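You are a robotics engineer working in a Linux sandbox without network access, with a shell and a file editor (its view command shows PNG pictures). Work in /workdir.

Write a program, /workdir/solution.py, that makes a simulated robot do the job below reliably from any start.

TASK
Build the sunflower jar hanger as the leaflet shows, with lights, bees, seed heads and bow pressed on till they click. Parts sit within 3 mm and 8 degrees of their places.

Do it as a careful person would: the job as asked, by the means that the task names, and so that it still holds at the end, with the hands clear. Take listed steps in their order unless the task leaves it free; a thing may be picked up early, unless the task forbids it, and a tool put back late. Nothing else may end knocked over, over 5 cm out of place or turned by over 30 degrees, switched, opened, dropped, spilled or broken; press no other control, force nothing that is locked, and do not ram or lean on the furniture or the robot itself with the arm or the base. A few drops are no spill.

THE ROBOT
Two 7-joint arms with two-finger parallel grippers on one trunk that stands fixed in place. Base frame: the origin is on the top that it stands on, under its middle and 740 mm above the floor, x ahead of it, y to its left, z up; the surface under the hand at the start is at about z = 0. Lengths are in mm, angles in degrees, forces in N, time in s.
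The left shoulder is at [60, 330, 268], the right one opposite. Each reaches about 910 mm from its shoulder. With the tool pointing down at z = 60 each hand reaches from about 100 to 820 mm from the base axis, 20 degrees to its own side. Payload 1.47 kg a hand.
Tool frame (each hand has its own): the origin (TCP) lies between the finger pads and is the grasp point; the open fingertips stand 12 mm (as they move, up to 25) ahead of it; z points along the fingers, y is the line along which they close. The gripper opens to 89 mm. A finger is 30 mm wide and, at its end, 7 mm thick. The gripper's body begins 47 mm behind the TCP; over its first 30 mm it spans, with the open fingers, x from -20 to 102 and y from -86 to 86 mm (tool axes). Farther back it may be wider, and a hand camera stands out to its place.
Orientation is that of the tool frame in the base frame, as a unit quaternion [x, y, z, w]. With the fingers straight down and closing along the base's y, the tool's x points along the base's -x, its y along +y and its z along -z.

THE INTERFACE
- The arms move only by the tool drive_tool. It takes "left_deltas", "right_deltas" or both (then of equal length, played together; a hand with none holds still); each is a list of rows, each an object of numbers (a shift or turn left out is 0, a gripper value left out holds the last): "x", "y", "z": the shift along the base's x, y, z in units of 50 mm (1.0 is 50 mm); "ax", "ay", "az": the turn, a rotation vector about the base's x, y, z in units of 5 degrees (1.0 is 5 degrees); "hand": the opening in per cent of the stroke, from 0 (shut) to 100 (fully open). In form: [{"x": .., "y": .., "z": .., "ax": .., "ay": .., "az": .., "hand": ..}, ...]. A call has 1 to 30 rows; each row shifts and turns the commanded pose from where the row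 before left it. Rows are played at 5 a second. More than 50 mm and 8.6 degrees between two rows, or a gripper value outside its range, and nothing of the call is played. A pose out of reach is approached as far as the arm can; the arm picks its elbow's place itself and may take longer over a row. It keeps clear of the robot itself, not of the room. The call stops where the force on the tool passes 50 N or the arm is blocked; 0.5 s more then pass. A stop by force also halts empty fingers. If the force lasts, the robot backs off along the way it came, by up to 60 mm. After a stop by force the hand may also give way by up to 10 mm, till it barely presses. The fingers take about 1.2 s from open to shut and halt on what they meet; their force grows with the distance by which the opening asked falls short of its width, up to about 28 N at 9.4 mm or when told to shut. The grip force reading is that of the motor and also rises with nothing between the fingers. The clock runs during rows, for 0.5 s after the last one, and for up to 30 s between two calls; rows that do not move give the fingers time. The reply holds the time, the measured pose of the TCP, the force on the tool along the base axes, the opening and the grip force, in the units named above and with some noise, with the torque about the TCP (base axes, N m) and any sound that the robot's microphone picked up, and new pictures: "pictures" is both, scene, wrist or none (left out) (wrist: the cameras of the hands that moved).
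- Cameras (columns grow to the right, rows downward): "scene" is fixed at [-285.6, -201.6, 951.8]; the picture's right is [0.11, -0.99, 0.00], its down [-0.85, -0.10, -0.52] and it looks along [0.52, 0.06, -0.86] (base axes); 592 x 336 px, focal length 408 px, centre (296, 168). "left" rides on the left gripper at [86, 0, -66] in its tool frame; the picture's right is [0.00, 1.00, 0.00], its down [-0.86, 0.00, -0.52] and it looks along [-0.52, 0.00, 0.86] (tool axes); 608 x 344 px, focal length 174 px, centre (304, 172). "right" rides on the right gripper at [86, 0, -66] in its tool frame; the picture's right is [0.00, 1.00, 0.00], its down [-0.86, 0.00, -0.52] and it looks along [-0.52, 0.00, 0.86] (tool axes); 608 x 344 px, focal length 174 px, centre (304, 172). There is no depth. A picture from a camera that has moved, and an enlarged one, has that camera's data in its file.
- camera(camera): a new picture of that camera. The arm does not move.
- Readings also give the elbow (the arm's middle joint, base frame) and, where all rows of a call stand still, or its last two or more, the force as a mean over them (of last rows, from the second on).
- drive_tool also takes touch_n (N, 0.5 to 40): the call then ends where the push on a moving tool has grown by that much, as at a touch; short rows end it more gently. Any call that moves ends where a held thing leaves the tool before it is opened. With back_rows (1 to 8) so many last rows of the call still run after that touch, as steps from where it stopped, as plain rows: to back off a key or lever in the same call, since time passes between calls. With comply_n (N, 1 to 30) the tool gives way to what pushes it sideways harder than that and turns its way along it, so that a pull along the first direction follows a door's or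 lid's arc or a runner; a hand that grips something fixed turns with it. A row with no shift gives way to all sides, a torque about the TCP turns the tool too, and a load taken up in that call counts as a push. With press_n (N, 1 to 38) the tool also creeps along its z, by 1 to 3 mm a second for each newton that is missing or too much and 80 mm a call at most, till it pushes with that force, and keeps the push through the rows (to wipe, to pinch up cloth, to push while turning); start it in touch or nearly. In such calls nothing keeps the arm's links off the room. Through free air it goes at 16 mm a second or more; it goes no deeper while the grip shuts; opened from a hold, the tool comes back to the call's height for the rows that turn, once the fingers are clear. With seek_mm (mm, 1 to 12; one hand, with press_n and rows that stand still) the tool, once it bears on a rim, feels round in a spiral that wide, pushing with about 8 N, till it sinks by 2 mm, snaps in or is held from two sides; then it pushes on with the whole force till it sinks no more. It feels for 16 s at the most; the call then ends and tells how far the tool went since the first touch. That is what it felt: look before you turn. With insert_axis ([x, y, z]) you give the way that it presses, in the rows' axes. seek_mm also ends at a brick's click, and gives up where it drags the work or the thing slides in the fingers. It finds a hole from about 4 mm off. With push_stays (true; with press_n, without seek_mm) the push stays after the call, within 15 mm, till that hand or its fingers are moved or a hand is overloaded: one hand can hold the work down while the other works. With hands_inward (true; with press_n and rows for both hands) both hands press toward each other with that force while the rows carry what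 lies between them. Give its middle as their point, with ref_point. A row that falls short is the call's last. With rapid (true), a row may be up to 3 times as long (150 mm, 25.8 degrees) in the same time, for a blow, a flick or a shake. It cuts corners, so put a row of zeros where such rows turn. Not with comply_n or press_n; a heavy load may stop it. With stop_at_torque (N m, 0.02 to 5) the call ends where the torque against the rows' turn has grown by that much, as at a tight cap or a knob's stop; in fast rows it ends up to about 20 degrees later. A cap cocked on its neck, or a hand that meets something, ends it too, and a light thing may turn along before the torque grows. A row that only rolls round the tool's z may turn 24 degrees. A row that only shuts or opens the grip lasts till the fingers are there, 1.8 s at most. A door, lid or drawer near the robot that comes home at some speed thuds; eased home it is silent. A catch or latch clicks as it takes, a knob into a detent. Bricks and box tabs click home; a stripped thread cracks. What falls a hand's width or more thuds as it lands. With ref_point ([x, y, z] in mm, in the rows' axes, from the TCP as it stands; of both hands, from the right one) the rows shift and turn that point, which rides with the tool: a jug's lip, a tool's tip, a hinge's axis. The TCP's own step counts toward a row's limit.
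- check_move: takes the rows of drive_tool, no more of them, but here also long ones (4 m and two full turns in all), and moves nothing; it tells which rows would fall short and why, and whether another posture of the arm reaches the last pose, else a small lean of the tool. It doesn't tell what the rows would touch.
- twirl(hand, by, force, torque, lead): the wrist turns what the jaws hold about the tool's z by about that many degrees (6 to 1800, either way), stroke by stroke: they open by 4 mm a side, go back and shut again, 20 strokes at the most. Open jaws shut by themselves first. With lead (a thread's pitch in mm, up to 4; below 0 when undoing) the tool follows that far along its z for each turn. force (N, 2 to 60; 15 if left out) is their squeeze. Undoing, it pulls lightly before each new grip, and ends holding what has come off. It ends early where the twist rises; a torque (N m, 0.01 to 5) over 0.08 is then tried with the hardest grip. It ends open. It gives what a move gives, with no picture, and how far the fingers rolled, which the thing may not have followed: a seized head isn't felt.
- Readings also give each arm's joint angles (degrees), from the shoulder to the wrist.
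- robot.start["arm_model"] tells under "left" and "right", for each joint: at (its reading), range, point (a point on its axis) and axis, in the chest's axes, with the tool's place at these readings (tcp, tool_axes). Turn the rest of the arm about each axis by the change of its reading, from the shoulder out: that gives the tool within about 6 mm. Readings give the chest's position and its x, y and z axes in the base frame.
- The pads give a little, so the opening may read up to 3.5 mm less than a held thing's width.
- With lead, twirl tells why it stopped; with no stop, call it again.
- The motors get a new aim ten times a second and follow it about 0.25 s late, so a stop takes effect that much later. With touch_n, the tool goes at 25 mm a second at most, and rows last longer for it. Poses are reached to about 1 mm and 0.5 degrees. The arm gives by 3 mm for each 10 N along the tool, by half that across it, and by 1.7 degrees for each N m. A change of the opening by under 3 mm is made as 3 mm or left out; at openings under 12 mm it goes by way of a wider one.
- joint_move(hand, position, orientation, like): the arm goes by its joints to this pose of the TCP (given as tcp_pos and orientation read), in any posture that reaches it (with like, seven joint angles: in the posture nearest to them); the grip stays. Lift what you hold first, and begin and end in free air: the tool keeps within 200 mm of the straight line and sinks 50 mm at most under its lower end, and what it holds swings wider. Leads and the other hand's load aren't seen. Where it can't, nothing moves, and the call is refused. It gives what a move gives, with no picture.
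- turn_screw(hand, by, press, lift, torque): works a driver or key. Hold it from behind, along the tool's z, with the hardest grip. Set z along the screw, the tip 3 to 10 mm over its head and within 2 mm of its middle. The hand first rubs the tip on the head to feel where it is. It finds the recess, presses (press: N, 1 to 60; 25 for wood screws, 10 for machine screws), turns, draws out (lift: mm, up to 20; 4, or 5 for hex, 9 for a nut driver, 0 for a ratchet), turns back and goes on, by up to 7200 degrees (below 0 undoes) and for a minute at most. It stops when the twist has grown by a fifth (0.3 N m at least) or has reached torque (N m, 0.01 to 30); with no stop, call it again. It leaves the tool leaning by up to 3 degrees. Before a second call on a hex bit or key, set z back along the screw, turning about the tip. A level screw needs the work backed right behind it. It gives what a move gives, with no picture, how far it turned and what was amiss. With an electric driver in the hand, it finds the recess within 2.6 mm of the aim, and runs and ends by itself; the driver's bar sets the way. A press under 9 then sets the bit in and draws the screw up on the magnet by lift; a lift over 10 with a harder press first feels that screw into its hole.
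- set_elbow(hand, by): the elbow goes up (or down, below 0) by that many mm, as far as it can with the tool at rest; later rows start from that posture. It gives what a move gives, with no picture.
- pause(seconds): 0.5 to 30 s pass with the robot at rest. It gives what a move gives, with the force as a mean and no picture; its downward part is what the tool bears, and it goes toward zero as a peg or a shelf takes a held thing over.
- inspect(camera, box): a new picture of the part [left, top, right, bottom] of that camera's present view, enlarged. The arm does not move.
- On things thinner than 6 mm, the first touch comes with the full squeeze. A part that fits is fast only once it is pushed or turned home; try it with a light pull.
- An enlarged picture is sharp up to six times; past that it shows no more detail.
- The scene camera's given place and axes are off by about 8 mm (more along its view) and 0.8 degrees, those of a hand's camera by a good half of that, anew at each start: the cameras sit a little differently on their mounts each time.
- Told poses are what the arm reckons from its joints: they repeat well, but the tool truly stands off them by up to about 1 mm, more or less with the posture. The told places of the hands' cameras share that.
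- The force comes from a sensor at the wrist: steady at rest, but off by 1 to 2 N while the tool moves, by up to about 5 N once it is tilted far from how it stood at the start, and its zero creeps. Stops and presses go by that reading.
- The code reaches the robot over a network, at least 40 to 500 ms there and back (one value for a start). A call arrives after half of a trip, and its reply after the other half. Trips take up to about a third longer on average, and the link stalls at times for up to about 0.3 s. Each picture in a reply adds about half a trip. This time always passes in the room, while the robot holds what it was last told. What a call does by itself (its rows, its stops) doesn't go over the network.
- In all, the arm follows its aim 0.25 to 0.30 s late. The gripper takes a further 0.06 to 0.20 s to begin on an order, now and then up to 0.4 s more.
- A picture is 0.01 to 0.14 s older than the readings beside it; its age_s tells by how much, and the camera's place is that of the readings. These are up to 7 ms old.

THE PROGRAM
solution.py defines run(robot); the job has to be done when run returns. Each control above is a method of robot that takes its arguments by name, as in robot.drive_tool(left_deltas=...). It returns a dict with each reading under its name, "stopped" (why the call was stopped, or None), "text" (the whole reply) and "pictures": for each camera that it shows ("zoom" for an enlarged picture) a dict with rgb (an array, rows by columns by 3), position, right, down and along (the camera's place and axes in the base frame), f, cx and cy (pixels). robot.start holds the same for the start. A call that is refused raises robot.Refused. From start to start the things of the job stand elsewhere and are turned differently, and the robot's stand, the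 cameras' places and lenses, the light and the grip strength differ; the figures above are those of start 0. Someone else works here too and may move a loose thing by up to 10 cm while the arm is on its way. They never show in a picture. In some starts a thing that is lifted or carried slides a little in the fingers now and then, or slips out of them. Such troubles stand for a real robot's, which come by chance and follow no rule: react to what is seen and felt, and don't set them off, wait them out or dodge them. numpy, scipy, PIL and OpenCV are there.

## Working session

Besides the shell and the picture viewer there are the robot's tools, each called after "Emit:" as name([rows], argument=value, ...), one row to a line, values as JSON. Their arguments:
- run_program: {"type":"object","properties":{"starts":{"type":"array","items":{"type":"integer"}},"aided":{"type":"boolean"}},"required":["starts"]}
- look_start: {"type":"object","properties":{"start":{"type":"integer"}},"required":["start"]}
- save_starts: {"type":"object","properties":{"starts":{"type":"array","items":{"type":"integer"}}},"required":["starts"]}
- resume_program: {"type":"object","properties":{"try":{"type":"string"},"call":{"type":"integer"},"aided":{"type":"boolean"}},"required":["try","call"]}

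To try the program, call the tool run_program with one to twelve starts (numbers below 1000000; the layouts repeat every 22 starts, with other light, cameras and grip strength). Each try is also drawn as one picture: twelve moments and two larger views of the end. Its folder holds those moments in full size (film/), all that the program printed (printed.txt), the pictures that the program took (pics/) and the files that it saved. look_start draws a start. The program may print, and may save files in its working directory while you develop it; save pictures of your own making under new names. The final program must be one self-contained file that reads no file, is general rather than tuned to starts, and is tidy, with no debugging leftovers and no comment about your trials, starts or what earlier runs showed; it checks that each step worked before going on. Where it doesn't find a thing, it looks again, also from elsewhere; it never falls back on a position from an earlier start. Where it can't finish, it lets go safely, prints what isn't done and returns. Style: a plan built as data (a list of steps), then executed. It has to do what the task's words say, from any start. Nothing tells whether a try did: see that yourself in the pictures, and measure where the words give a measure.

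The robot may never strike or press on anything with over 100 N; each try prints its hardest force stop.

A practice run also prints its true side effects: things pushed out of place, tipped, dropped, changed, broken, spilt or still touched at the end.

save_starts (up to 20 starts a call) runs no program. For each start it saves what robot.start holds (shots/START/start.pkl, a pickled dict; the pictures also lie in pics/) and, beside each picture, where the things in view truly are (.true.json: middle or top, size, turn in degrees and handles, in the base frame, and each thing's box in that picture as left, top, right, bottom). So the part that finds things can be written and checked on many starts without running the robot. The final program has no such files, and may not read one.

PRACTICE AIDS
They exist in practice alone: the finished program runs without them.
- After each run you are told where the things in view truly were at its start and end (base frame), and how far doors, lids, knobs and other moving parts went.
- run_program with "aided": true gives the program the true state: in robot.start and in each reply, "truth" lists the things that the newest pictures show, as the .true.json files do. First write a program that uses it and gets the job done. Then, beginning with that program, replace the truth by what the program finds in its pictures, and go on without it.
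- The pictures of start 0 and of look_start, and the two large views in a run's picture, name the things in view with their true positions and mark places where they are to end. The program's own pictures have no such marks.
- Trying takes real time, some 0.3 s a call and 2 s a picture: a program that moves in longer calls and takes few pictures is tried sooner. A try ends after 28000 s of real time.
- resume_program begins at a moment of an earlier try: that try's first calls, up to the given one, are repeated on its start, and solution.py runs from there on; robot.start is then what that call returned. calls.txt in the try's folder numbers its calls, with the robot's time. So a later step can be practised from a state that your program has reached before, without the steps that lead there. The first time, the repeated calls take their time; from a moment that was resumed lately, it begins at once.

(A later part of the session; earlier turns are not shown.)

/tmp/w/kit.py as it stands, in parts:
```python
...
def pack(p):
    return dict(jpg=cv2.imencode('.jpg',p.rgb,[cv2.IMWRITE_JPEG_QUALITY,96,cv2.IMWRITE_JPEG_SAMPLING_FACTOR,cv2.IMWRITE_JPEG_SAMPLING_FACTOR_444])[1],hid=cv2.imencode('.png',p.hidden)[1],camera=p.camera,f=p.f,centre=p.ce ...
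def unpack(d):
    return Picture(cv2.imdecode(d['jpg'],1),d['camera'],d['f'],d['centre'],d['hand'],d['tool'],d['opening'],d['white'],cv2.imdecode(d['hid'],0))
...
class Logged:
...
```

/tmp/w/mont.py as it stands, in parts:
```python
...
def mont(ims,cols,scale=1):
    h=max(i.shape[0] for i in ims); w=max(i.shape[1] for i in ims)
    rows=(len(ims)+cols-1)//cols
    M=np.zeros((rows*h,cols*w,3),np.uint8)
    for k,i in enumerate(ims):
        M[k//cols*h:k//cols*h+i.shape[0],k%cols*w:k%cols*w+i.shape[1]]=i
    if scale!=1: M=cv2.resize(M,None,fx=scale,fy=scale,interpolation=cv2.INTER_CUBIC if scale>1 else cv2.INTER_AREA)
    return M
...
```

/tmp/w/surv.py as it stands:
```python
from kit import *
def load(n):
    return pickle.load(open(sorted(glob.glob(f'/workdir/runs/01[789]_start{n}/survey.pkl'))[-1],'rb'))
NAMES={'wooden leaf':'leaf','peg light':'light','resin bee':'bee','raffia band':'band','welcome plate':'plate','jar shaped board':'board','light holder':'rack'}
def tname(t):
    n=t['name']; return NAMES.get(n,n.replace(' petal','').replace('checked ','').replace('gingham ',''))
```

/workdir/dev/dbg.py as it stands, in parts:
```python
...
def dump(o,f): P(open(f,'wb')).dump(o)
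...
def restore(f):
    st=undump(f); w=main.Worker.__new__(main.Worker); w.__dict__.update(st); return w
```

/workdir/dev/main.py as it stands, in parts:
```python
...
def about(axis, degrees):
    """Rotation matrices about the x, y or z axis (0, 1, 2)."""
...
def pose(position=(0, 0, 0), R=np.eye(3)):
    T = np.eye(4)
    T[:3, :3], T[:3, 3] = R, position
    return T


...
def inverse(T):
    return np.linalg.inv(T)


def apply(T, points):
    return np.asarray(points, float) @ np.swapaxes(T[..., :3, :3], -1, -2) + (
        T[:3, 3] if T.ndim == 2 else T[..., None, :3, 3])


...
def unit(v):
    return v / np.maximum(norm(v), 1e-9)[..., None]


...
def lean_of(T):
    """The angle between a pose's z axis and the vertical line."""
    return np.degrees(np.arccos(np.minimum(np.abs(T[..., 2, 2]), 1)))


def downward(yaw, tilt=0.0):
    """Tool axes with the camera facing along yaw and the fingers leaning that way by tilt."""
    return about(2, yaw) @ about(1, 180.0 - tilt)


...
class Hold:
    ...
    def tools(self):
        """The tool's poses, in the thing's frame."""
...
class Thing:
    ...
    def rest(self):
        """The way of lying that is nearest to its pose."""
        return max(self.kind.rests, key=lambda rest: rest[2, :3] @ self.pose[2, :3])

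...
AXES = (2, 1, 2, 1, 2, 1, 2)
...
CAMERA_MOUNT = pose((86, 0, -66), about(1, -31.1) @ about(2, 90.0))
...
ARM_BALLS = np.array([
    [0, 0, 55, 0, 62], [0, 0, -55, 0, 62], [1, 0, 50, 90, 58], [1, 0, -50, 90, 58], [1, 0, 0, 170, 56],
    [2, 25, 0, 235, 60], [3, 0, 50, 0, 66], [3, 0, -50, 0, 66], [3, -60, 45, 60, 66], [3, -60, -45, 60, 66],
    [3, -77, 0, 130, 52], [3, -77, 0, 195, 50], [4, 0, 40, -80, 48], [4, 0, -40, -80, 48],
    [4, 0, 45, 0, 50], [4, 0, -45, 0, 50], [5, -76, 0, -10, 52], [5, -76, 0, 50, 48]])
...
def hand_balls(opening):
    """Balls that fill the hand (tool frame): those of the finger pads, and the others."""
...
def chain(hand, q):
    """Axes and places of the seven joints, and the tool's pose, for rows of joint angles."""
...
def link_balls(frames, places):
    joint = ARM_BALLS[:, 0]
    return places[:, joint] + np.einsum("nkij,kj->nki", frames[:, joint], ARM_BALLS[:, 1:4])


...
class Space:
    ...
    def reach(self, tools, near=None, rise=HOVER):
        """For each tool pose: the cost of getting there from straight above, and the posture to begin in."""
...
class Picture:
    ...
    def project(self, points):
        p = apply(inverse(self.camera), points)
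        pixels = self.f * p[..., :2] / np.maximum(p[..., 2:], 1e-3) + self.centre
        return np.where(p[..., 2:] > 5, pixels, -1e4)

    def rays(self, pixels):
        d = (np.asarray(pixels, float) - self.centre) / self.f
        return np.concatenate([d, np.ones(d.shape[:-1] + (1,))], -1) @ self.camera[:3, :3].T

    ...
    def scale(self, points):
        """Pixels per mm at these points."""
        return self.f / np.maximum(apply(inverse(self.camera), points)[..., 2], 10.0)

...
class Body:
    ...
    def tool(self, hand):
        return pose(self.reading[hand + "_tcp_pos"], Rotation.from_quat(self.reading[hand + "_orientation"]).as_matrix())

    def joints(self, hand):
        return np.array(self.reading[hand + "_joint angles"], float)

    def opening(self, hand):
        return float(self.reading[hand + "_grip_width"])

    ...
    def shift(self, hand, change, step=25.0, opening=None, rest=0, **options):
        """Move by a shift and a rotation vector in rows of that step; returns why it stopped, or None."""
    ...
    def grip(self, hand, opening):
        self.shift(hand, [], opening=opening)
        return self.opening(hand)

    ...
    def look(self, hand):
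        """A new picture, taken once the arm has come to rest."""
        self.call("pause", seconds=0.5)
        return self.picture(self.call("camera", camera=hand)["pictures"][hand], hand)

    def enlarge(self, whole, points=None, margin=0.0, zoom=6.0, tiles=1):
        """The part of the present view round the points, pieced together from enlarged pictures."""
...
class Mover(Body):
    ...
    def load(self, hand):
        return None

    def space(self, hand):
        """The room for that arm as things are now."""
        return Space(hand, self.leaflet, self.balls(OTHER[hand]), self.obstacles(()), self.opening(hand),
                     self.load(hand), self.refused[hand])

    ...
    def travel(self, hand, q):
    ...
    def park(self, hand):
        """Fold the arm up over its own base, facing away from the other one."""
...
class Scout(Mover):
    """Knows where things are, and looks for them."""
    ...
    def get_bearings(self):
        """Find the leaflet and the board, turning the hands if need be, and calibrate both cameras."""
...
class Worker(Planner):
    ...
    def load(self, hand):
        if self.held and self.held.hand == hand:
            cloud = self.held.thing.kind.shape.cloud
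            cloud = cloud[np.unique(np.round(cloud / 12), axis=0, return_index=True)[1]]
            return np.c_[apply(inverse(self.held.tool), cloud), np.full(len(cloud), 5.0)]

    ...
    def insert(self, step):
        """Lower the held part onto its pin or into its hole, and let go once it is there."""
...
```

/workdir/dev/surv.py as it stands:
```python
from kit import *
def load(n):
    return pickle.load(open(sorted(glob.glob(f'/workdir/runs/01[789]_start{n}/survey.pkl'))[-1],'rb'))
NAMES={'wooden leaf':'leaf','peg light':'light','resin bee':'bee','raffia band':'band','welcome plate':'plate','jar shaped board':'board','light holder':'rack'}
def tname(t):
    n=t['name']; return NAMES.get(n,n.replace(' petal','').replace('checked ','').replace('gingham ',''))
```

```bash
cd /workdir; grep -E "light@.*T\[" runs/021_start9/trace.txt | sed -n 2,12p | cut -c1-200; sed -n '437,450p' runs/021_start9/log.txt | cut -c1-250 | sed 's/ q \[[^]]*\]//'; grep "^44[34] " runs/021_start8/log.txt | cut -c1-300; ls runs/021_start8/film runs/021_start8/pics | tail -30 | tr '\n' ' '
```

```text
[393 451s]   stock [419.0, 30.0] 61.55 cpu0 found ['light@[419.1, 32.0, 6.2] y133.9 l89.0 T[419.0, 31.0, 6.0] y40.0 tilt89 z[-2.0, 14.0]'] unk 0 known 9
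[415 482s]   stock [275.0, 19.0] 61.55 cpu0 found ['light@[275.0, 19.7, 17.1] y-1.7 l0.0 T[275.0, 18.0, 17.0] y-16.0 tilt0 z[0.0, 35.0]'] unk 0 known 9
[426 496s]   held q1.03 n 1 moved [-0.0, 0.0, -0.1, 0.5, 0.6, 0.0] w 12.4 light@[460.2, -153.4, 40.9] y99.6 l0.5 T[460.0, -154.0, 41.0] y-65.0 tilt1 z[24.0, 59.0]
[433 503s]   held q0.88 n 1 moved [0.6, 0.3, -0.4, -0.2, 1.2, 0.0] w 12.4 light@[461.2, -154.3, 22.4] y99.1 l1.2 T[461.0, -155.0, 23.0] y-66.0 tilt1 z[5.0, 40.0]
[455 531s]   CHECK light 1 q0.91 rel [1.2, 2.1, 0.2, 2.8, -1.2, 0.0] light@[462.3, -154.8, 20.9] y-80.9 l3.1 T[460.0, -155.0, 23.0] y-66.0 tilt0 z[5.0, 40.0]
[466 548s]   stock [182.0, 102.0] 61.55 cpu0 found ['light@[182.0, 101.2, 6.2] y128.7 l89.0 T[182.0, 102.0, 6.0] y-137.0 tilt89 z[-2.0, 14.0]'] unk 0 known 8
[500 595s]   stock [185.0, 49.0] 61.55 cpu0 found ['light@[185.4, 52.4, 17.1] y-0.4 l0.0 T[185.0, 51.0, 17.0] y-16.0 tilt0 z[0.0, 35.0]'] unk 0 known 8
[511 609s]   held q1.10 n 1 moved [0.7, -0.6, -0.1, 0.8, 0.9, -0.0] w 12.4 light@[482.1, -241.9, 41.5] y129.3 l1.0 T[482.0, -242.0, 42.0] y-66.0 tilt1 z[24.0, 59.0]
[518 616s]   held q0.84 n 1 moved [0.5, 0.6, 0.3, -0.2, 0.8, 0.0] w 12.4 light@[483.2, -243.9, 22.3] y128.8 l0.9 T[483.0, -245.0, 23.0] y-67.0 tilt1 z[5.0, 40.0]
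[540 645s]   CHECK light 2 q1.00 rel [2.3, 1.3, 0.0, 2.0, -2.6, 0.7] light@[483.9, -245.3, 20.8] y-80.1 l3.2 T[482.0, -245.0, 23.0] y-68.0 tilt0 z[5.0, 40.0]
[555 665s]   stock [229.0, 140.0] 61.55 cpu0 found ['light@[229.2, 137.9, 6.2] y121.6 l89.0 T[229.0, 139.0, 6.0] y-145.0 tilt89 z[-2.0, 14.0]'] unk 0 known 7
437 509.5 drive_tool {'right_deltas': (6, {'x': -0.002, 'y': -0.0, 'z': -0.221, 'ax': -0.005, 'ay': 0.055, 'az': -0.0}), 'touch_n': 8} [459.9, -154.5, 70.3] F [0.2, 0.4, -0.1] w 0.0  
438 511.5 drive_tool {'right_deltas': (12, {'z': -0.023}), 'touch_n': 3} [461.0, -153.9, 64.8] F [0.5, 0.2, 0.1] w 0.0 stopped in row 7 (right hand): the force on the tool changed by as muc 
439 512.9 drive_tool {'right_deltas': (4, {'x': 0.001, 'y': -0.001, 'z': -0.078})} [462.1, -153.9, 64.2] F [-0.3, 0.6, 6.7] w 0.0  
440 514.3 drive_tool {'right_deltas': (4, {'x': -0.002, 'y': 0.001, 'z': -0.087})} [463.8, -152.9, 63.9] F [0.3, 0.3, 12.4] w 0.0  
441 515.8 drive_tool {'right_deltas': (4, {'x': 0.0, 'y': -0.0, 'z': -0.102})} [464.5, -153.0, 63.3] F [-3.9, -2.4, 22.1] w 0.0  
442 517.2 drive_tool {'right_deltas': (4, {'x': -0.012, 'y': -0.008, 'z': -0.084})} [464.9, -153.3, 63.2] F [-6.0, -3.0, 29.9] w 0.0  
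443 518.6 drive_tool {'right_deltas': (4, {'x': -0.019, 'y': -0.01, 'z': -0.073})} [465.0, -153.3, 63.1] F [-9.2, -4.8, 38.3] w 0.0  
444 520.0 drive_tool {'right_deltas': (4, {'x': -0.028, 'y': -0.016, 'z': -0.044})} [464.8, -153.3, 63.0] F [-6.4, -2.9, 39.7] w 0.0  
445 521.4 drive_tool {'right_deltas': (4, {'x': -0.02, 'y': -0.01, 'z': -0.041})} [464.8, -153.3, 63.0] F [-8.4, -3.8, 44.0] w 0.0  
446 522.9 drive_tool {'right_deltas': (4, {'x': -0.026, 'y': -0.013, 'z': -0.013})} [464.7, -153.3, 62.9] F [-5.9, -2.3, 42.5] w 0.0  
447 524.7 drive_tool {'right_deltas': (6, {'x': 0.018, 'y': 0.01, 'z': 0.087})} [460.7, -154.2, 64.7] F [0.3, 0.3, 0.6] w 0.0  
448 525.7 drive_tool {'right_deltas': (2, {'x': -0.005, 'y': -0.007, 'z': 0.082, 'ax': -0.031, 'ay': -0.041, 'az': 0.022})} [460.0, -154.1, 67.9] F [0.4, 0.4, -0.4] w 0.0  
449 527.6 drive_tool {'right_deltas': (10, {'z': -0.023}), 'touch_n': 3} [461.2, -154.5, 64.6] F [0.2, 0.6, 0.5] w 0.0 stopped in row 7 (right hand): the force on the tool changed by as muc 
450 528.6 drive_tool {'right_deltas': (2, {'z': 0.5})} [461.1, -154.9, 114.8] F [0.4, 0.3, -0.4] w 0.0  
443 550.9 drive_tool {'left_deltas': (13, {'z': -0.023}), 'touch_n': 2} [529.2, 205.8, 36.6] q [82.0, 52.0, -45.2, 118.2, -44.3, 52.0, 140.5] F [0.4, -0.2, 0.5] w 12.4 stopped in row 3 (left hand): the force on the tool changed by as much 
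444 552.4 drive_tool {'left_deltas': (13, {'z': -0.023}), 'touch_n': 4} [529.7, 205.6, 36.4] q [81.8, 51.9, -45.2, 118.2, -44.3, 51.7, 140.4] F [-0.3, 0.0, 2.5] w 12.4 stopped in row 4 (left hand): the force on the tool changed by as much 
503_zoom.json 503_zoom.png 510_left.json 510_left.png 511_zoom.json 511_zoom.png 518_left.json 518_left.png 519_zoom.json 519_zoom.png 527_left.json 527_left.png 528_zoom.json 528_zoom.png 535_left.json 535_left.png 536_zoom.json 536_zoom.png 543_left.json 543_left.png 544_zoom.json 544_zoom.png 552_left.json 552_left.png 553_zoom.json 553_zoom.png 560_left.json 560_left.png 561_zoom.json 561_zoom.png 
```

View /workdir/runs/021_start8/film.png

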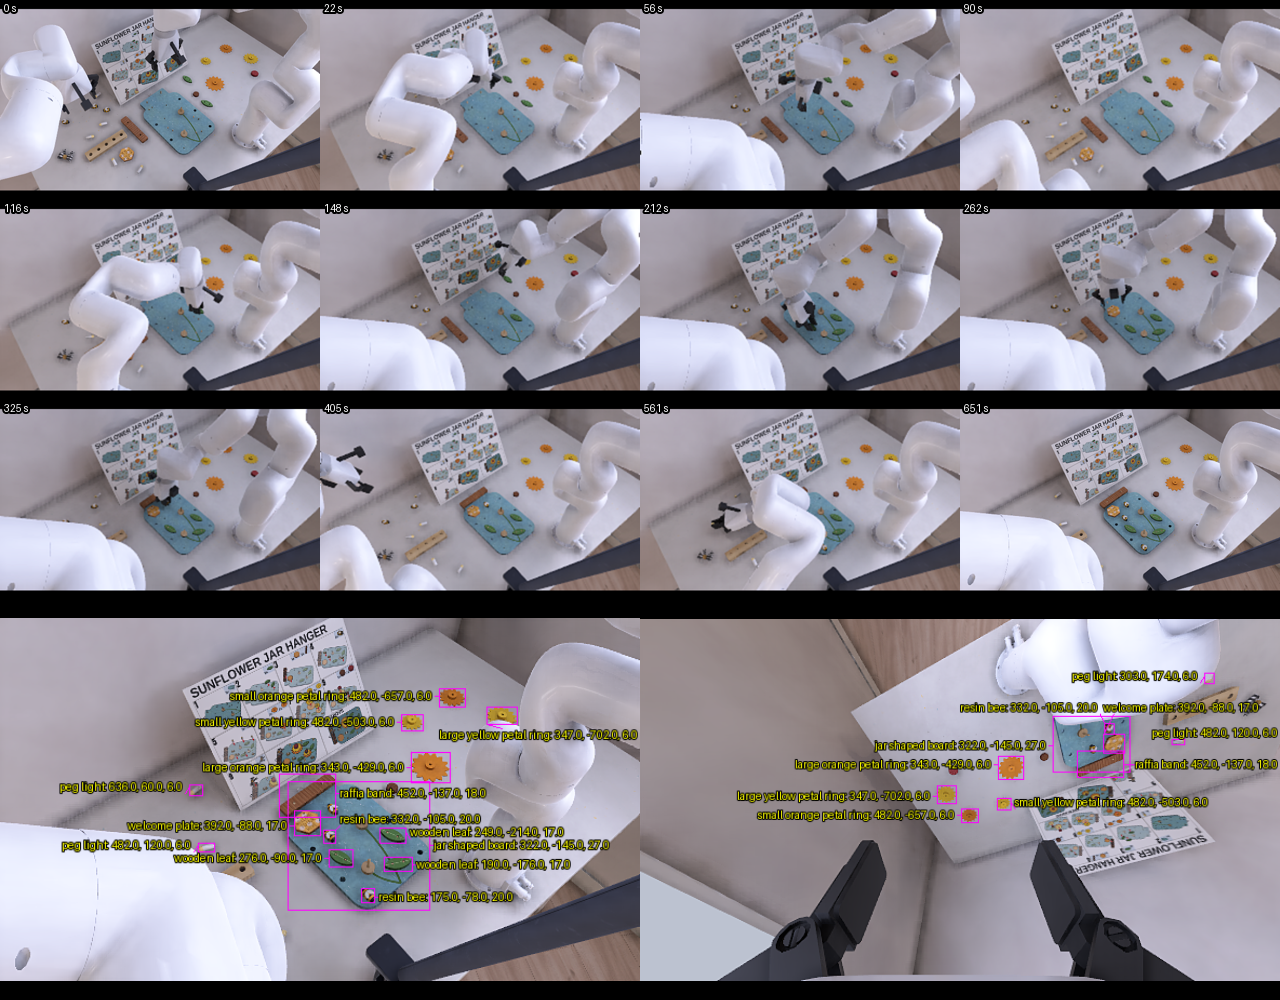

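```bash
cd /workdir/dev; cat > t_give.py <<'E'
from kit import *
import re,ast
from scipy.optimize import nnls
rows=[]
for f in glob.glob('/workdir/runs/021_start*/log.txt'):
    prev=None; seq=None
    for l in open(f):
        m=re.match(r"(\d+) [\d.]+ drive_tool (\{.*\}) (\[.*?\]) q (\[.*?\]) F (\[.*?\]) w (\S+)(.*)",l)
        if not m: prev=None; continue
        a=ast.literal_eval(m[2]); k=[k for k in a if 'deltas' in k][0]; n,row=a[k]; p,q,F=(np.array(ast.literal_eval(m[i])) for i in(3,4,5))
        if prev and n==4 and 'touch_n' not in a and float(m[6])<1 and F[2]>4 and 'stopped' not in m[7]:
            if seq is None: seq=[prev[0],prev[1],np.zeros(3)]
            seq[2]=seq[2]+50*np.array([row.get(c,0) for c in 'xyz'])
            rows.append((k[:-7],q,p-seq[0]-seq[2],F-seq[1],f[-17:-8],m[1]))
        else: seq=None
        prev=(p,F)
A=[];b=[]
for h,q,d,F,*_ in rows:
    fr,pl,T=chain(h,q); ax=fr[0,range(7),:,AXES]; J=np.cross(ax,T[0,:3,3]-pl[0])/1000
    A.append(np.c_[np.array([j*(j@F) for j in J]).T,F,F*[0,0,1]]); b.append(d)
A=np.vstack(A);b=np.hstack(b)
for name,B in (('all',A),('same',np.c_[A[:,:7].sum(1),A[:,7:]]),('2',np.c_[A[:,:2].sum(1),A[:,2:4].sum(1),A[:,4:7].sum(1),A[:,7:]])):
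    c=nnls(B,b)[0]; r=(B@c-b).reshape(-1,3); print(name,len(rows),np.round(c,3),r.std(0),b.reshape(-1,3).std(0),np.abs(r).max(0))
E
python3 t_give.py; python3 - <<'E'
from dbg import *
import re,ast
for f,calls in (('021_start8',[444]),('021_start9',[406,482,489,571,578]),('021_start16',None),('021_start15',None),('021_start5',None)):
  for l in open(f'/workdir/runs/{f}/log.txt'):
    m=re.match(r"(\d+) [\d.]+ drive_tool (\{.*\}) (\[.*?\]) q (\[.*?\]) F (\[.*?\]) w (\S+)(.*)",l)
    if m and "'touch_n': 2" in l:
        h='left' if 'left_d' in l else 'right'; q=np.array(ast.literal_eval(m[4])); fr,pl,T=chain(h,q); T=T[0]; lb=link_balls(fr,pl)[0]; pads,rest=hand_balls(12.4)
        print(f,m[1],h,'tilt %.0f'%lean_of(T),'z %.1f'%T[2,3],'q567',q[4:],'hand low',np.round(apply(T,rest[:,:3])[:,2]-rest[:,3])[[3,4,10,11]],'wrist low',np.round(lb[12:,2]-ARM_BALLS[12:,4]))
E
```

```text
all 101 [0.1  0.88 1.52 1.29 2.99 1.09 0.   0.18 0.1 ] [0.39 0.41 0.45] [2.62 2.21 8.16] [1.17 0.97 1.14]
same 101 [1.   0.12 0.16] [0.47 0.45 0.48] [2.62 2.21 8.16] [1.77 1.09 1.09]
2 101 [0.88 1.3  1.   0.18 0.1 ] [0.39 0.41 0.45] [2.62 2.21 8.16] [1.17 1.01 1.15]
021_start8 443 left tilt 71 z 36.4 q567 [-44.3  52.  140.5] hand low [39. 36. 34. 44.] wrist low [212. 164. 151.  97.  69.  54.]
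021_start8 451 left tilt 71 z 36.5 q567 [-44.4  52.1 140.6] hand low [39. 36. 35. 44.] wrist low [212. 165. 151.  97.  70.  54.]
021_start8 459 left tilt 71 z 37.1 q567 [-44.7  52.1 141.1] hand low [39. 36. 34. 44.] wrist low [212. 164. 150.  97.  69.  53.]
021_start8 467 left tilt 70 z 35.3 q567 [-44.9  51.2 141.1] hand low [39. 36. 35. 45.] wrist low [214. 166. 152.  99.  71.  55.]
021_start8 475 left tilt 71 z 36.6 q567 [-44.8  52.1 141.4] hand low [39. 36. 34. 44.] wrist low [212. 165. 150.  97.  69.  53.]
021_start8 483 left tilt 70 z 36.2 q567 [-44.6  52.2 140.5] hand low [39. 37. 35. 45.] wrist low [213. 166. 151.  98.  70.  54.]
021_start8 491 left tilt 71 z 36.2 q567 [-45.   52.  141.2] hand low [39. 36. 35. 45.] wrist low [213. 166. 151.  98.  70.  54.]
021_start8 499 left tilt 70 z 35.8 q567 [-45.   51.8 141.3] hand low [39. 37. 35. 46.] wrist low [215. 167. 153.  99.  72.  55.]
021_start8 507 left tilt 70 z 36.2 q567 [-44.4  51.4 141. ] hand low [39. 36. 35. 45.] wrist low [213. 165. 151.  98.  70.  54.]
021_start8 515 left tilt 71 z 36.7 q567 [-44.3  52.  140.5] hand low [39. 36. 34. 44.] wrist low [212. 164. 150.  97.  69.  53.]
021_start9 406 right tilt 64 z 29.1 q567 [  36.7   67.7 -146.8] hand low [40. 40. 42. 55.] wrist low [236. 196. 167. 123.  91.  68.]
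021_start9 481 left tilt 71 z 38.2 q567 [  30.    68.8 -146. ] hand low [40. 37. 35. 45.] wrist low [176. 218. 104. 151.  69.  54.]
021_start9 489 left tilt 71 z 27.2 q567 [  12.8   81.4 -146.2] hand low [29. 26. 24. 33.] wrist low [163. 205.  92. 140.  57.  42.]
021_start9 570 left tilt 71 z 41.9 q567 [  26.5   73.5 -146. ] hand low [44. 41. 39. 49.] wrist low [180. 223. 108. 156.  74.  58.]
021_start9 578 left tilt 71 z 27.2 q567 [  11.6   85.3 -146.5] hand low [29. 26. 24. 34.] wrist low [162. 204.  93. 140.  58.  42.]
021_start9 681 right tilt 71 z 25.6 q567 [  -2.4   99.5 -146.8] hand low [28. 25. 23. 33.] wrist low [198. 157. 140.  94.  58.  42.]
021_start9 759 left tilt 71 z 41.5 q567 [  26.5   73.1 -146. ] hand low [44. 41. 39. 49.] wrist low [180. 222. 108. 156.  74.  58.]
021_start9 767 left tilt 71 z 41.1 q567 [  26.7   73.2 -146. ] hand low [44. 41. 39. 49.] wrist low [182. 224. 109. 157.  75.  59.]
021_start9 775 left tilt 71 z 41.7 q567 [  26.5   73.2 -146. ] hand low [44. 41. 39. 49.] wrist low [180. 223. 108. 156.  74.  58.]
021_start9 783 left tilt 70 z 40.7 q567 [  26.6   73.2 -145.8] hand low [43. 41. 39. 49.] wrist low [181. 223. 109. 156.  75.  59.]
021_start9 791 left tilt 71 z 41.9 q567 [  26.4   73.2 -145.9] hand low [44. 41. 40. 49.] wrist low [180. 223. 108. 156.  74.  59.]
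021_start9 799 left tilt 71 z 40.8 q567 [  26.7   73.3 -145.9] hand low [43. 41. 39. 49.] wrist low [181. 223. 109. 156.  74.  58.]
021_start9 807 left tilt 71 z 41.9 q567 [  26.5   73.3 -145.9] hand low [44. 41. 39. 49.] wrist low [180. 223. 108. 156.  74.  58.]
021_start9 815 left tilt 71 z 41.5 q567 [  26.8   73.5 -146. ] hand low [44. 41. 39. 49.] wrist low [181. 223. 109. 156.  74.  59.]
021_start16 412 left tilt 71 z 41.3 q567 [  25.1   74.8 -146.1] hand low [43. 40. 39. 48.] wrist low [180. 222. 107. 155.  73.  57.]
021_start16 420 left tilt 71 z 41.1 q567 [  24.7   74.7 -145.8] hand low [43. 40. 38. 48.] wrist low [179. 221. 107. 155.  73.  57.]
021_start16 428 left tilt 71 z 41.0 q567 [  25.2   74.7 -146.1] hand low [43. 40. 39. 48.] wrist low [180. 222. 108. 155.  73.  58.]
021_start16 436 left tilt 71 z 41.2 q567 [  24.9   74.5 -145.8] hand low [43. 41. 39. 49.] wrist low [179. 222. 108. 155.  73.  58.]
021_start16 444 left tilt 71 z 41.1 q567 [  24.6   74.5 -145.6] hand low [43. 40. 38. 48.] wrist low [179. 221. 107. 155.  73.  57.]
021_start16 452 left tilt 71 z 40.9 q567 [  25.    74.6 -146.1] hand low [43. 40. 39. 48.] wrist low [180. 222. 108. 155.  73.  58.]
021_start16 460 left tilt 71 z 40.9 q567 [  24.7   74.5 -145.7] hand low [43. 40. 39. 48.] wrist low [179. 222. 107. 155.  73.  57.]
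021_start16 468 left tilt 71 z 41.1 q567 [  25.2   74.7 -146.1] hand low [43. 40. 38. 48.] wrist low [179. 221. 107. 155.  72.  57.]
021_start16 476 left tilt 71 z 41.2 q567 [  24.8   74.6 -145.8] hand low [43. 41. 39. 49.] wrist low [179. 222. 108. 155.  73.  58.]
021_start16 484 left tilt 71 z 41.2 q567 [  25.3   74.7 -146.1] hand low [43. 41. 39. 48.] wrist low [180. 222. 108. 155.  73.  58.]
021_start15 450 left tilt 71 z 40.3 q567 [   6.5   90.8 -146. ] hand low [43. 40. 38. 48.] wrist low [175. 217. 108. 155.  73.  57.]
021_start15 458 left tilt 71 z 41.1 q567 [   6.5   90.7 -145.5] hand low [43. 40. 39. 48.] wrist low [174. 217. 107. 155.  73.  57.]
021_start15 466 left tilt 71 z 40.8 q567 [   6.6   90.9 -146. ] hand low [43. 40. 39. 49.] wrist low [176. 217. 109. 156.  74.  58.]
021_start15 474 left tilt 71 z 40.8 q567 [   6.5   90.7 -145.6] hand low [43. 40. 38. 48.] wrist low [174. 217. 107. 155.  73.  57.]
021_start15 482 left tilt 71 z 40.5 q567 [   6.9   90.6 -146. ] hand low [43. 40. 38. 48.] wrist low [175. 217. 108. 155.  73.  57.]
021_start15 490 left tilt 71 z 40.5 q567 [   6.5   90.5 -145.6] hand low [43. 40. 39. 48.] wrist low [175. 217. 108. 155.  74.  58.]
021_start15 498 left tilt 71 z 40.9 q567 [   6.8   90.7 -145.9] hand low [43. 40. 39. 48.] wrist low [175. 217. 108. 155.  73.  58.]
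021_start15 506 left tilt 71 z 40.8 q567 [   6.5   90.5 -145.5] hand low [43. 40. 39. 49.] wrist low [175. 217. 108. 155.  74.  58.]
021_start15 514 left tilt 71 z 40.3 q567 [   6.8   90.5 -145.9] hand low [43. 40. 38. 48.] wrist low [175. 217. 108. 155.  73.  58.]
021_start15 522 left tilt 71 z 40.0 q567 [   6.4   90.4 -145.5] hand low [42. 40. 38. 48.] wrist low [174. 217. 107. 155.  73.  57.]
021_start5 420 left tilt 1 z 26.9 q567 [ -0.1  21.4 116.8] hand low [ 83.  95. 112. 142.] wrist low [299. 299. 223. 223. 232. 176.]
021_start5 504 left tilt 71 z 26.7 q567 [-50.6  72.3 147.1] hand low [29. 26. 24. 34.] wrist low [208. 167. 141.  94.  59.  43.]
021_start5 609 left tilt 1 z 39.1 q567 [ -2.1  33.8 146.7] hand low [ 95. 107. 124. 154.] wrist low [301. 302. 234. 234. 244. 188.]
021_start5 715 left tilt 71 z 28.1 q567 [-52.   74.  147.2] hand low [30. 27. 25. 35.] wrist low [210. 169. 142.  96.  60.  44.]
021_start5 817 left tilt 1 z 39.2 q567 [ -1.4  35.2 146.6] hand low [ 95. 107. 124. 154.] wrist low [302. 302. 235. 235. 244. 188.]
021_start5 884 left tilt 71 z 26.9 q567 [-75.   50.8 153.4] hand low [29. 26. 25. 34.] wrist low [210. 176. 141. 103.  59.  43.]
021_start5 993 right tilt 1 z 38.9 q567 [ -0.3  51.4 -49.9] hand low [ 95. 107. 124. 154.] wrist low [288. 289. 236. 237. 244. 188.]
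021_start5 1093 right tilt 25 z 33.8 q567 [  29.8   39.6 -104.9] hand low [ 79.  90. 106. 133.] wrist low [284. 250. 227. 189. 214. 164.]
021_start5 1120 right tilt 71 z 27.5 q567 [   8.   103.1 -145.3] hand low [30. 27. 25. 34.] wrist low [195. 153. 141.  93.  59.  43.]
```

```bash
cd /workdir/dev; python3 - <<'E'
from dbg import *
import re,ast
def entry(run,n):
    for l in open(f'/workdir/runs/{run}/log.txt'):
        if l.startswith(f'{n} '):
            m=re.match(r"(\d+) [\d.]+ drive_tool (\{.*\}) (\[.*?\]) q (\[.*?\]) F (\[.*?\]) w (\S+)(.*)",l); return 'left' if 'left_d' in l else 'right', np.array(ast.literal_eval(m[4]))
for run,n in (('021_start8',444),('021_start9',482),('021_start9',571),('021_start9',489),('021_start9',578),('021_start16',413),('021_start15',451)):
    f=[f for f in sorted(glob.glob(f'/workdir/runs/{run}/st/*trouble.pkl')) if int(f[-16:-12])<=n+1][-1]; w=restore(f); h,q=entry(run,n); T=chain(h,q)[2][0]
    print(run,n,'torque',w.reading[h+'_torque'],w.reading[h+'_wrist_force'])
    for t in w.things+[w.board]:
        c=apply(inverse(T),t.cloud); k=(np.abs(c[:,1])<50)&(c[:,2]>-330)&(c[:,2]<30)
        if k.any(): print('    ',t.kind.name,'tool z range',c[k,2].min().round(),c[k,2].max().round(),'y',c[k,1].min().round(),c[k,1].max().round(),'max x',c[k,0].max().round(), 'at z',c[k][c[k,0].argmax()].round())
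E
```

```text
021_start8 444 torque [-0.17, 0.1, 0.01] [-0.3, 0.0, 2.5]
     rack tool z range -166.0 -153.0 y -50.0 -42.0 max x -76.0 at z [ -76.  -49. -153.]
     light tool z range -95.0 -64.0 y -8.0 10.0 max x -49.0 at z [-49.  -1. -69.]
     board tool z range -330.0 -252.0 y -49.0 50.0 max x -116.0 at z [-116.   17. -254.]
021_start9 482 torque [0.03, -0.12, -0.08] [0.5, -0.9, 1.7]
     rack tool z range -167.0 -89.0 y -33.0 50.0 max x -55.0 at z [-55. -13. -92.]
021_start9 571 torque [0.11, -0.21, 0.05] [0.0, 0.8, 2.3]
     rack tool z range -136.0 -48.0 y -45.0 50.0 max x -45.0 at z [-45. -26. -52.]
021_start9 489 torque [0.03, -0.12, -0.08] [0.5, -0.9, 1.7]
     rack tool z range -180.0 -139.0 y 19.0 49.0 max x -60.0 at z [ -60.   22. -143.]
021_start9 578 torque [0.11, -0.21, 0.05] [0.0, 0.8, 2.3]
     rack tool z range -152.0 -111.0 y 20.0 47.0 max x -51.0 at z [ -51.   23. -115.]
021_start16 413 torque [0.39, -0.55, 0.08] [0.2, 1.6, 5.6]
     rack tool z range -129.0 -39.0 y -49.0 50.0 max x -41.0 at z [-41. -32. -43.]
021_start15 451 torque [0.04, -0.04, -0.14] [-1.9, -0.9, -0.2]
     rack tool z range -114.0 -73.0 y -17.0 50.0 max x -53.0 at z [-53. -14. -77.]
     bow tool z range -275.0 -210.0 y 5.0 50.0 max x -104.0 at z [-104.   41. -216.]
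```

```bash
cd /workdir; ls runs/021_start8/film runs/021_start15/film | tr '\n' ' '; python3 - <<'E'
import cv2,glob,numpy as np
a=cv2.imread(sorted(glob.glob('runs/021_start8/film/*'))[10]); print(a.shape)
h,w=a.shape[:2]; c=a[int(h*.45):int(h*.8),int(w*.1):int(w*.35)]
b=cv2.imread('start0/pics/000_scene.png')
cv2.imwrite('v/a.png',cv2.resize(c,None,fx=600/c.shape[0],fy=600/c.shape[0],interpolation=cv2.INTER_CUBIC))
E
ls v | head -80 | tr '\n' ' '
```

```text
runs/021_start15/film: 00_0s.png 01_23s.png 02_57s.png 03_86s.png 04_122s.png 05_175s.png 06_219s.png 07_305s.png 08_378s.png 09_467s.png 10_641s.png 11_676s.png  runs/021_start8/film: 00_0s.png 01_22s.png 02_56s.png 03_90s.png 04_116s.png 05_148s.png 06_212s.png 07_262s.png 08_325s.png 09_405s.png 10_561s.png 11_651s.png (400, 640, 3)
a.png b.png c.png det leaflet_full.png tmp.png 
```

View /workdir/v/a.png

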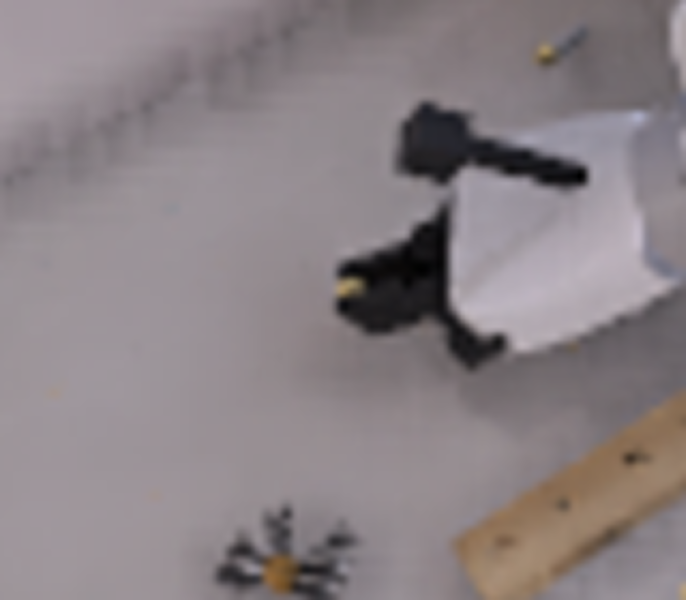

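```bash
cd /workdir; cat > solution.py <<'E'
import sys; sys.path.insert(0,'/workdir/dev')
from dbg import *
def run(robot):
    robot=Logged(robot); s=Scout(robot); s.get_bearings(); out=[]
    for hand,other in (('left','right'),):
        s.park(other)
        P=np.array([300,150,200.]); c,q=s.space(hand).reach([pose(P,downward(0))],s.joints(hand),0); s.travel(hand,q[0])
        aim=P+[0,0,95]; d=unit(np.array([0,1,-0.0])); tools=[]
        for roll in range(0,360,30):
            R=np.c_[[1,0,0],[0,0,-1],d]@about(2,roll); tools.append(pose(aim-300*d,R)@inverse(CAMERA_MOUNT))
        c,q=s.space(other).reach(tools,s.joints(other),0); print(c); s.travel(other,q[np.argmin(c)])
        for k in range(4):
            w=s.look(other); w.hidden[:]=0; z=s.enlarge(w,aim[None],135,4,1); out.append((pack(z),s.tool(hand),s.opening(hand),s.joints(hand)))
            if k==3: break
            s.shift(hand,[0,0,0,0,0,(45,45,-180)[k]]); 
            if k==1: s.grip(hand,12)
    pickle.dump(out,open('hand.pkl','wb'))
E
```

```text
(no output)
```

Emit:
run_program(starts=[9], aided=true)

```text
start 9: the program ran to its end; ended at 91 s after 81 calls; force stops 0; side effects: none; picture: runs/022_start9/film.png
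truly, at the start (base frame, mm): jar shaped board middle [384.0, -215.0, 27.0], turned -81.0 degrees; wooden leaf middle [167.0, -199.0, 5.0], turned 89.0 degrees; wooden leaf middle [298.0, -611.0, 5.0], turned 147.0 degrees; wooden leaf middle [518.0, -537.0, 5.0], turned -19.0 degrees; large orange petal ring middle [251.0, -755.0, 6.0], turned 25.0 degrees; large yellow petal ring middle [222.0, -482.0, 6.0], turned -67.0 degrees; small orange petal ring middle [623.0, -672.0, 6.0], turned 179.0 degrees; small yellow petal ring middle [602.0, -492.0, 6.0], turned -175.0 degrees; raffia band middle [289.0, 21.0, 6.0], turned -97.0 degrees; welcome plate middle [299.0, 93.0, 5.0], turned 5.0 degrees; peg light middle [182.0, 102.0, 6.0], turned -137.0 degrees; peg light middle [229.0, 139.0, 6.0], turned -145.0 degrees; peg light middle [287.0, 323.0, 6.0], turned -134.0 degrees; peg light middle [218.0, -102.0, 6.0], turned 135.0 degrees; peg light middle [419.0, 31.0, 6.0], turned 40.0 degrees; resin bee middle [552.0, 88.0, 7.0], turned 60.0 degrees
truly, at the end (base frame, mm): jar shaped board middle [384.0, -215.0, 27.0], turned -81.0 degrees; wooden leaf middle [167.0, -199.0, 5.0], turned 89.0 degrees; wooden leaf middle [298.0, -611.0, 5.0], turned 147.0 degrees; wooden leaf middle [518.0, -537.0, 5.0], turned -19.0 degrees; large orange petal ring middle [251.0, -755.0, 6.0], turned 25.0 degrees; large yellow petal ring middle [222.0, -482.0, 6.0], turned -67.0 degrees; small orange petal ring middle [623.0, -672.0, 6.0], turned 179.0 degrees; small yellow petal ring middle [602.0, -492.0, 6.0], turned -175.0 degrees; raffia band middle [289.0, 21.0, 6.0], turned -97.0 degrees; welcome plate middle [299.0, 93.0, 5.0], turned 5.0 degrees; peg light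 middle [182.0, 102.0, 6.0], turned -137.0 degrees; peg light middle [229.0, 139.0, 6.0], turned -145.0 degrees; peg light middle [287.0, 323.0, 6.0], turned -134.0 degrees; peg light middle [218.0, -102.0, 6.0], turned 135.0 degrees; peg light middle [419.0, 31.0, 6.0], turned 40.0 degrees; resin bee middle [552.0, 88.0, 7.0], turned 60.0 degrees
[4.16 4.58  inf  inf 3.67 2.38 1.3  1.2  1.79 1.63 1.67 3.18]
```

```bash
cd /workdir/dev; cat > t_hand.py <<'E'
from dbg import *
ims=[]
for d,T,w,q in pickle.load(open('/workdir/runs/022_start9/hand.pkl','rb')):
    p=unpack(d); im=cv2.resize(p.rgb[...,::-1],None,fx=2,fy=2,interpolation=cv2.INTER_CUBIC); im=cv2.convertScaleAbs(im,alpha=1.3)
    pads,rest=hand_balls(w); fr,pl,_=chain('left',q)
    B=np.vstack([np.c_[apply(T,rest[:,:3]),rest[:,3]],np.c_[link_balls(fr,pl)[0],ARM_BALLS[:,4]][16:]]); m=np.zeros(im.shape[:2],np.uint8)
    for b in B: cv2.circle(m,tuple(np.int32(p.project(b[:3])*2+.5)),int(2*b[3]*p.scale(b[None,:3])[0]),1,-1)
    cv2.drawContours(im,cv2.findContours(m,cv2.RETR_EXTERNAL,cv2.CHAIN_APPROX_NONE)[0],-1,(0,0,255),1)
    c=int(p.project(apply(T,[0,0,-95]))[0]*2); ims.append(im[:,max(c-340,0):c+340])
cv2.imwrite('../v/a.png',mont(ims,2))
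E
python3 t_hand.py
```

```text
(no output)
```

View /workdir/v/a.png

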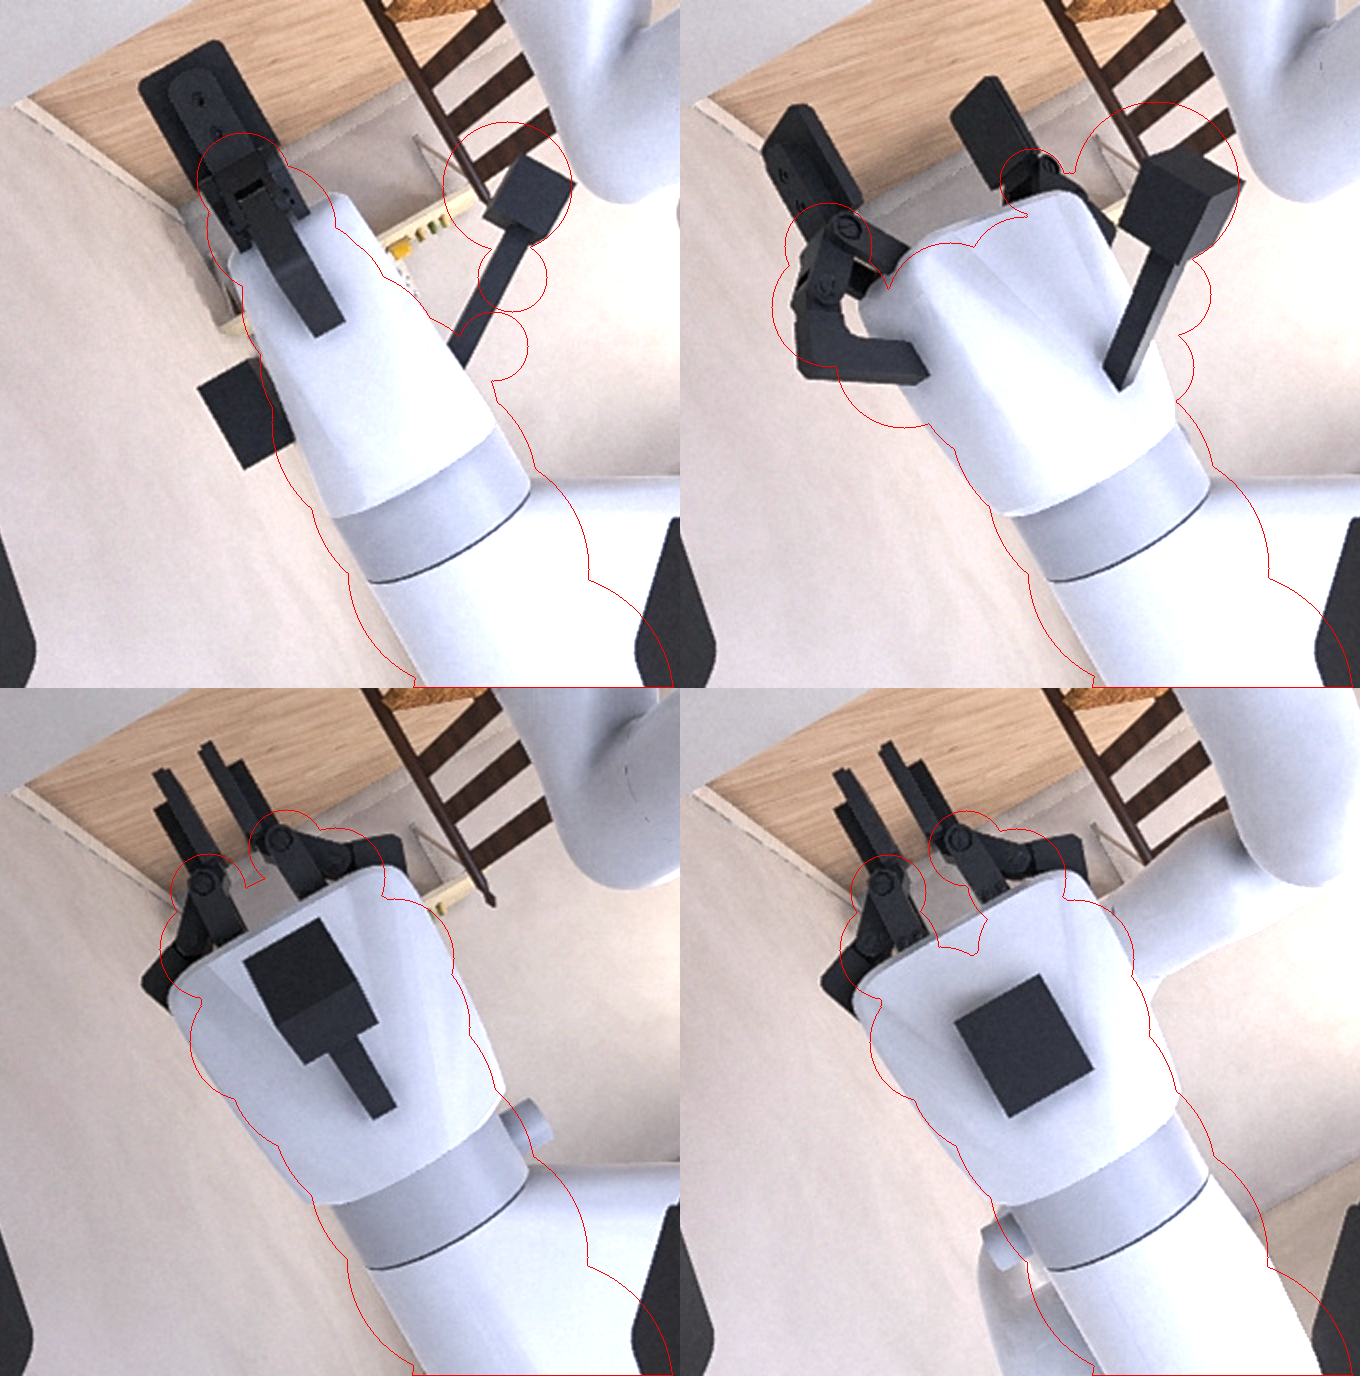

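```bash
cd /workdir/dev; python3 - <<'E'
from dbg import *
D=pickle.load(open('/workdir/runs/022_start9/hand.pkl','rb'))
def back(k,pts,axis,val):
    d,T,w,q=D[k]; p=unpack(d); c=int(p.project(apply(T,[0,0,-95]))[0]*2); x0=max(c-340,0); 
    for name,(u,v) in pts.items():
        px=(np.array([u-680*(k%2)+x0,v-688*(k//2)])-.5)/2; r=T[:3,:3].T@p.rays(px); e=apply(inverse(T),p.camera[:3,3]); s=np.sign(e[axis])
        print(k,name,np.round(e+r*(s*val-e[axis])/r[axis],1))
back(0,dict(boxA=(197,385),boxB=(245,468)),1,15)
back(0,dict(camA=(524,152),camB=(576,182),camC=(535,247),camD=(482,212),rod0=(515,235),rod1=(455,360)),1,10)
back(0,dict(bodyA=(230,258),bodyB=(343,195)),1,45)
back(0,dict(bodyC=(335,518),bodyD=(497,425),flA=(370,580),flB=(529,490)),1,0)
back(3,dict(boxA=(955,1020),boxB=(1040,974),boxC=(1093,1070),boxD=(1009,1117)),0,50)
back(3,dict(bodyA=(853,1000),bodyB=(1090,880),bodyC=(990,1205),bodyD=(1180,1105),knA=(820,982),knB=(1083,835),knC=(1093,872),knob1=(984,1232),knob2=(1003,1268)),0,4)
back(1,dict(kn=(803,378)),0,0)
E
```

```text
0 boxA [-53.9 -15.  -81.3]
0 boxB [ -53.7  -15.  -117.1]
0 camA [ 97.  -10.  -65.4]
0 camB [108.6 -10.  -85.1]
0 camC [ 82.8 -10.  -98.9]
0 camD [ 71.8 -10.  -77.3]
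0 rod0 [ 78.4 -10.  -91.1]
0 rod1 [  35.   -10.  -121.2]
0 bodyA [-17.2 -45.  -51.6]
0 bodyB [ 26.  -45.  -51.9]
0 bodyC [ -35.8    0.  -152.8]
0 bodyD [  37.8    0.  -152.6]
0 flA [ -35.9    0.  -180.8]
0 flB [  36.1    0.  -181.1]
3 boxA [-50.   15.5 -80.6]
3 boxB [-50.  -16.1 -81.3]
3 boxC [ -50.   -15.6 -117.2]
3 boxD [ -50.    15.9 -116.9]
3 bodyA [ -4.   50.  -51.3]
3 bodyB [ -4.  -53.1 -56.3]
3 bodyC [  -4.    43.2 -146.9]
3 bodyD [  -4.   -40.3 -149.7]
3 knA [ -4.   57.6 -38.9]
3 knB [ -4.  -59.4 -39.8]
3 knC [ -4.  -55.7 -54.2]
3 knob1 [  -4.    50.4 -154.9]
3 knob2 [  -4.    50.9 -170.7]
1 kn [  0.  -88.9 -71.3]
```

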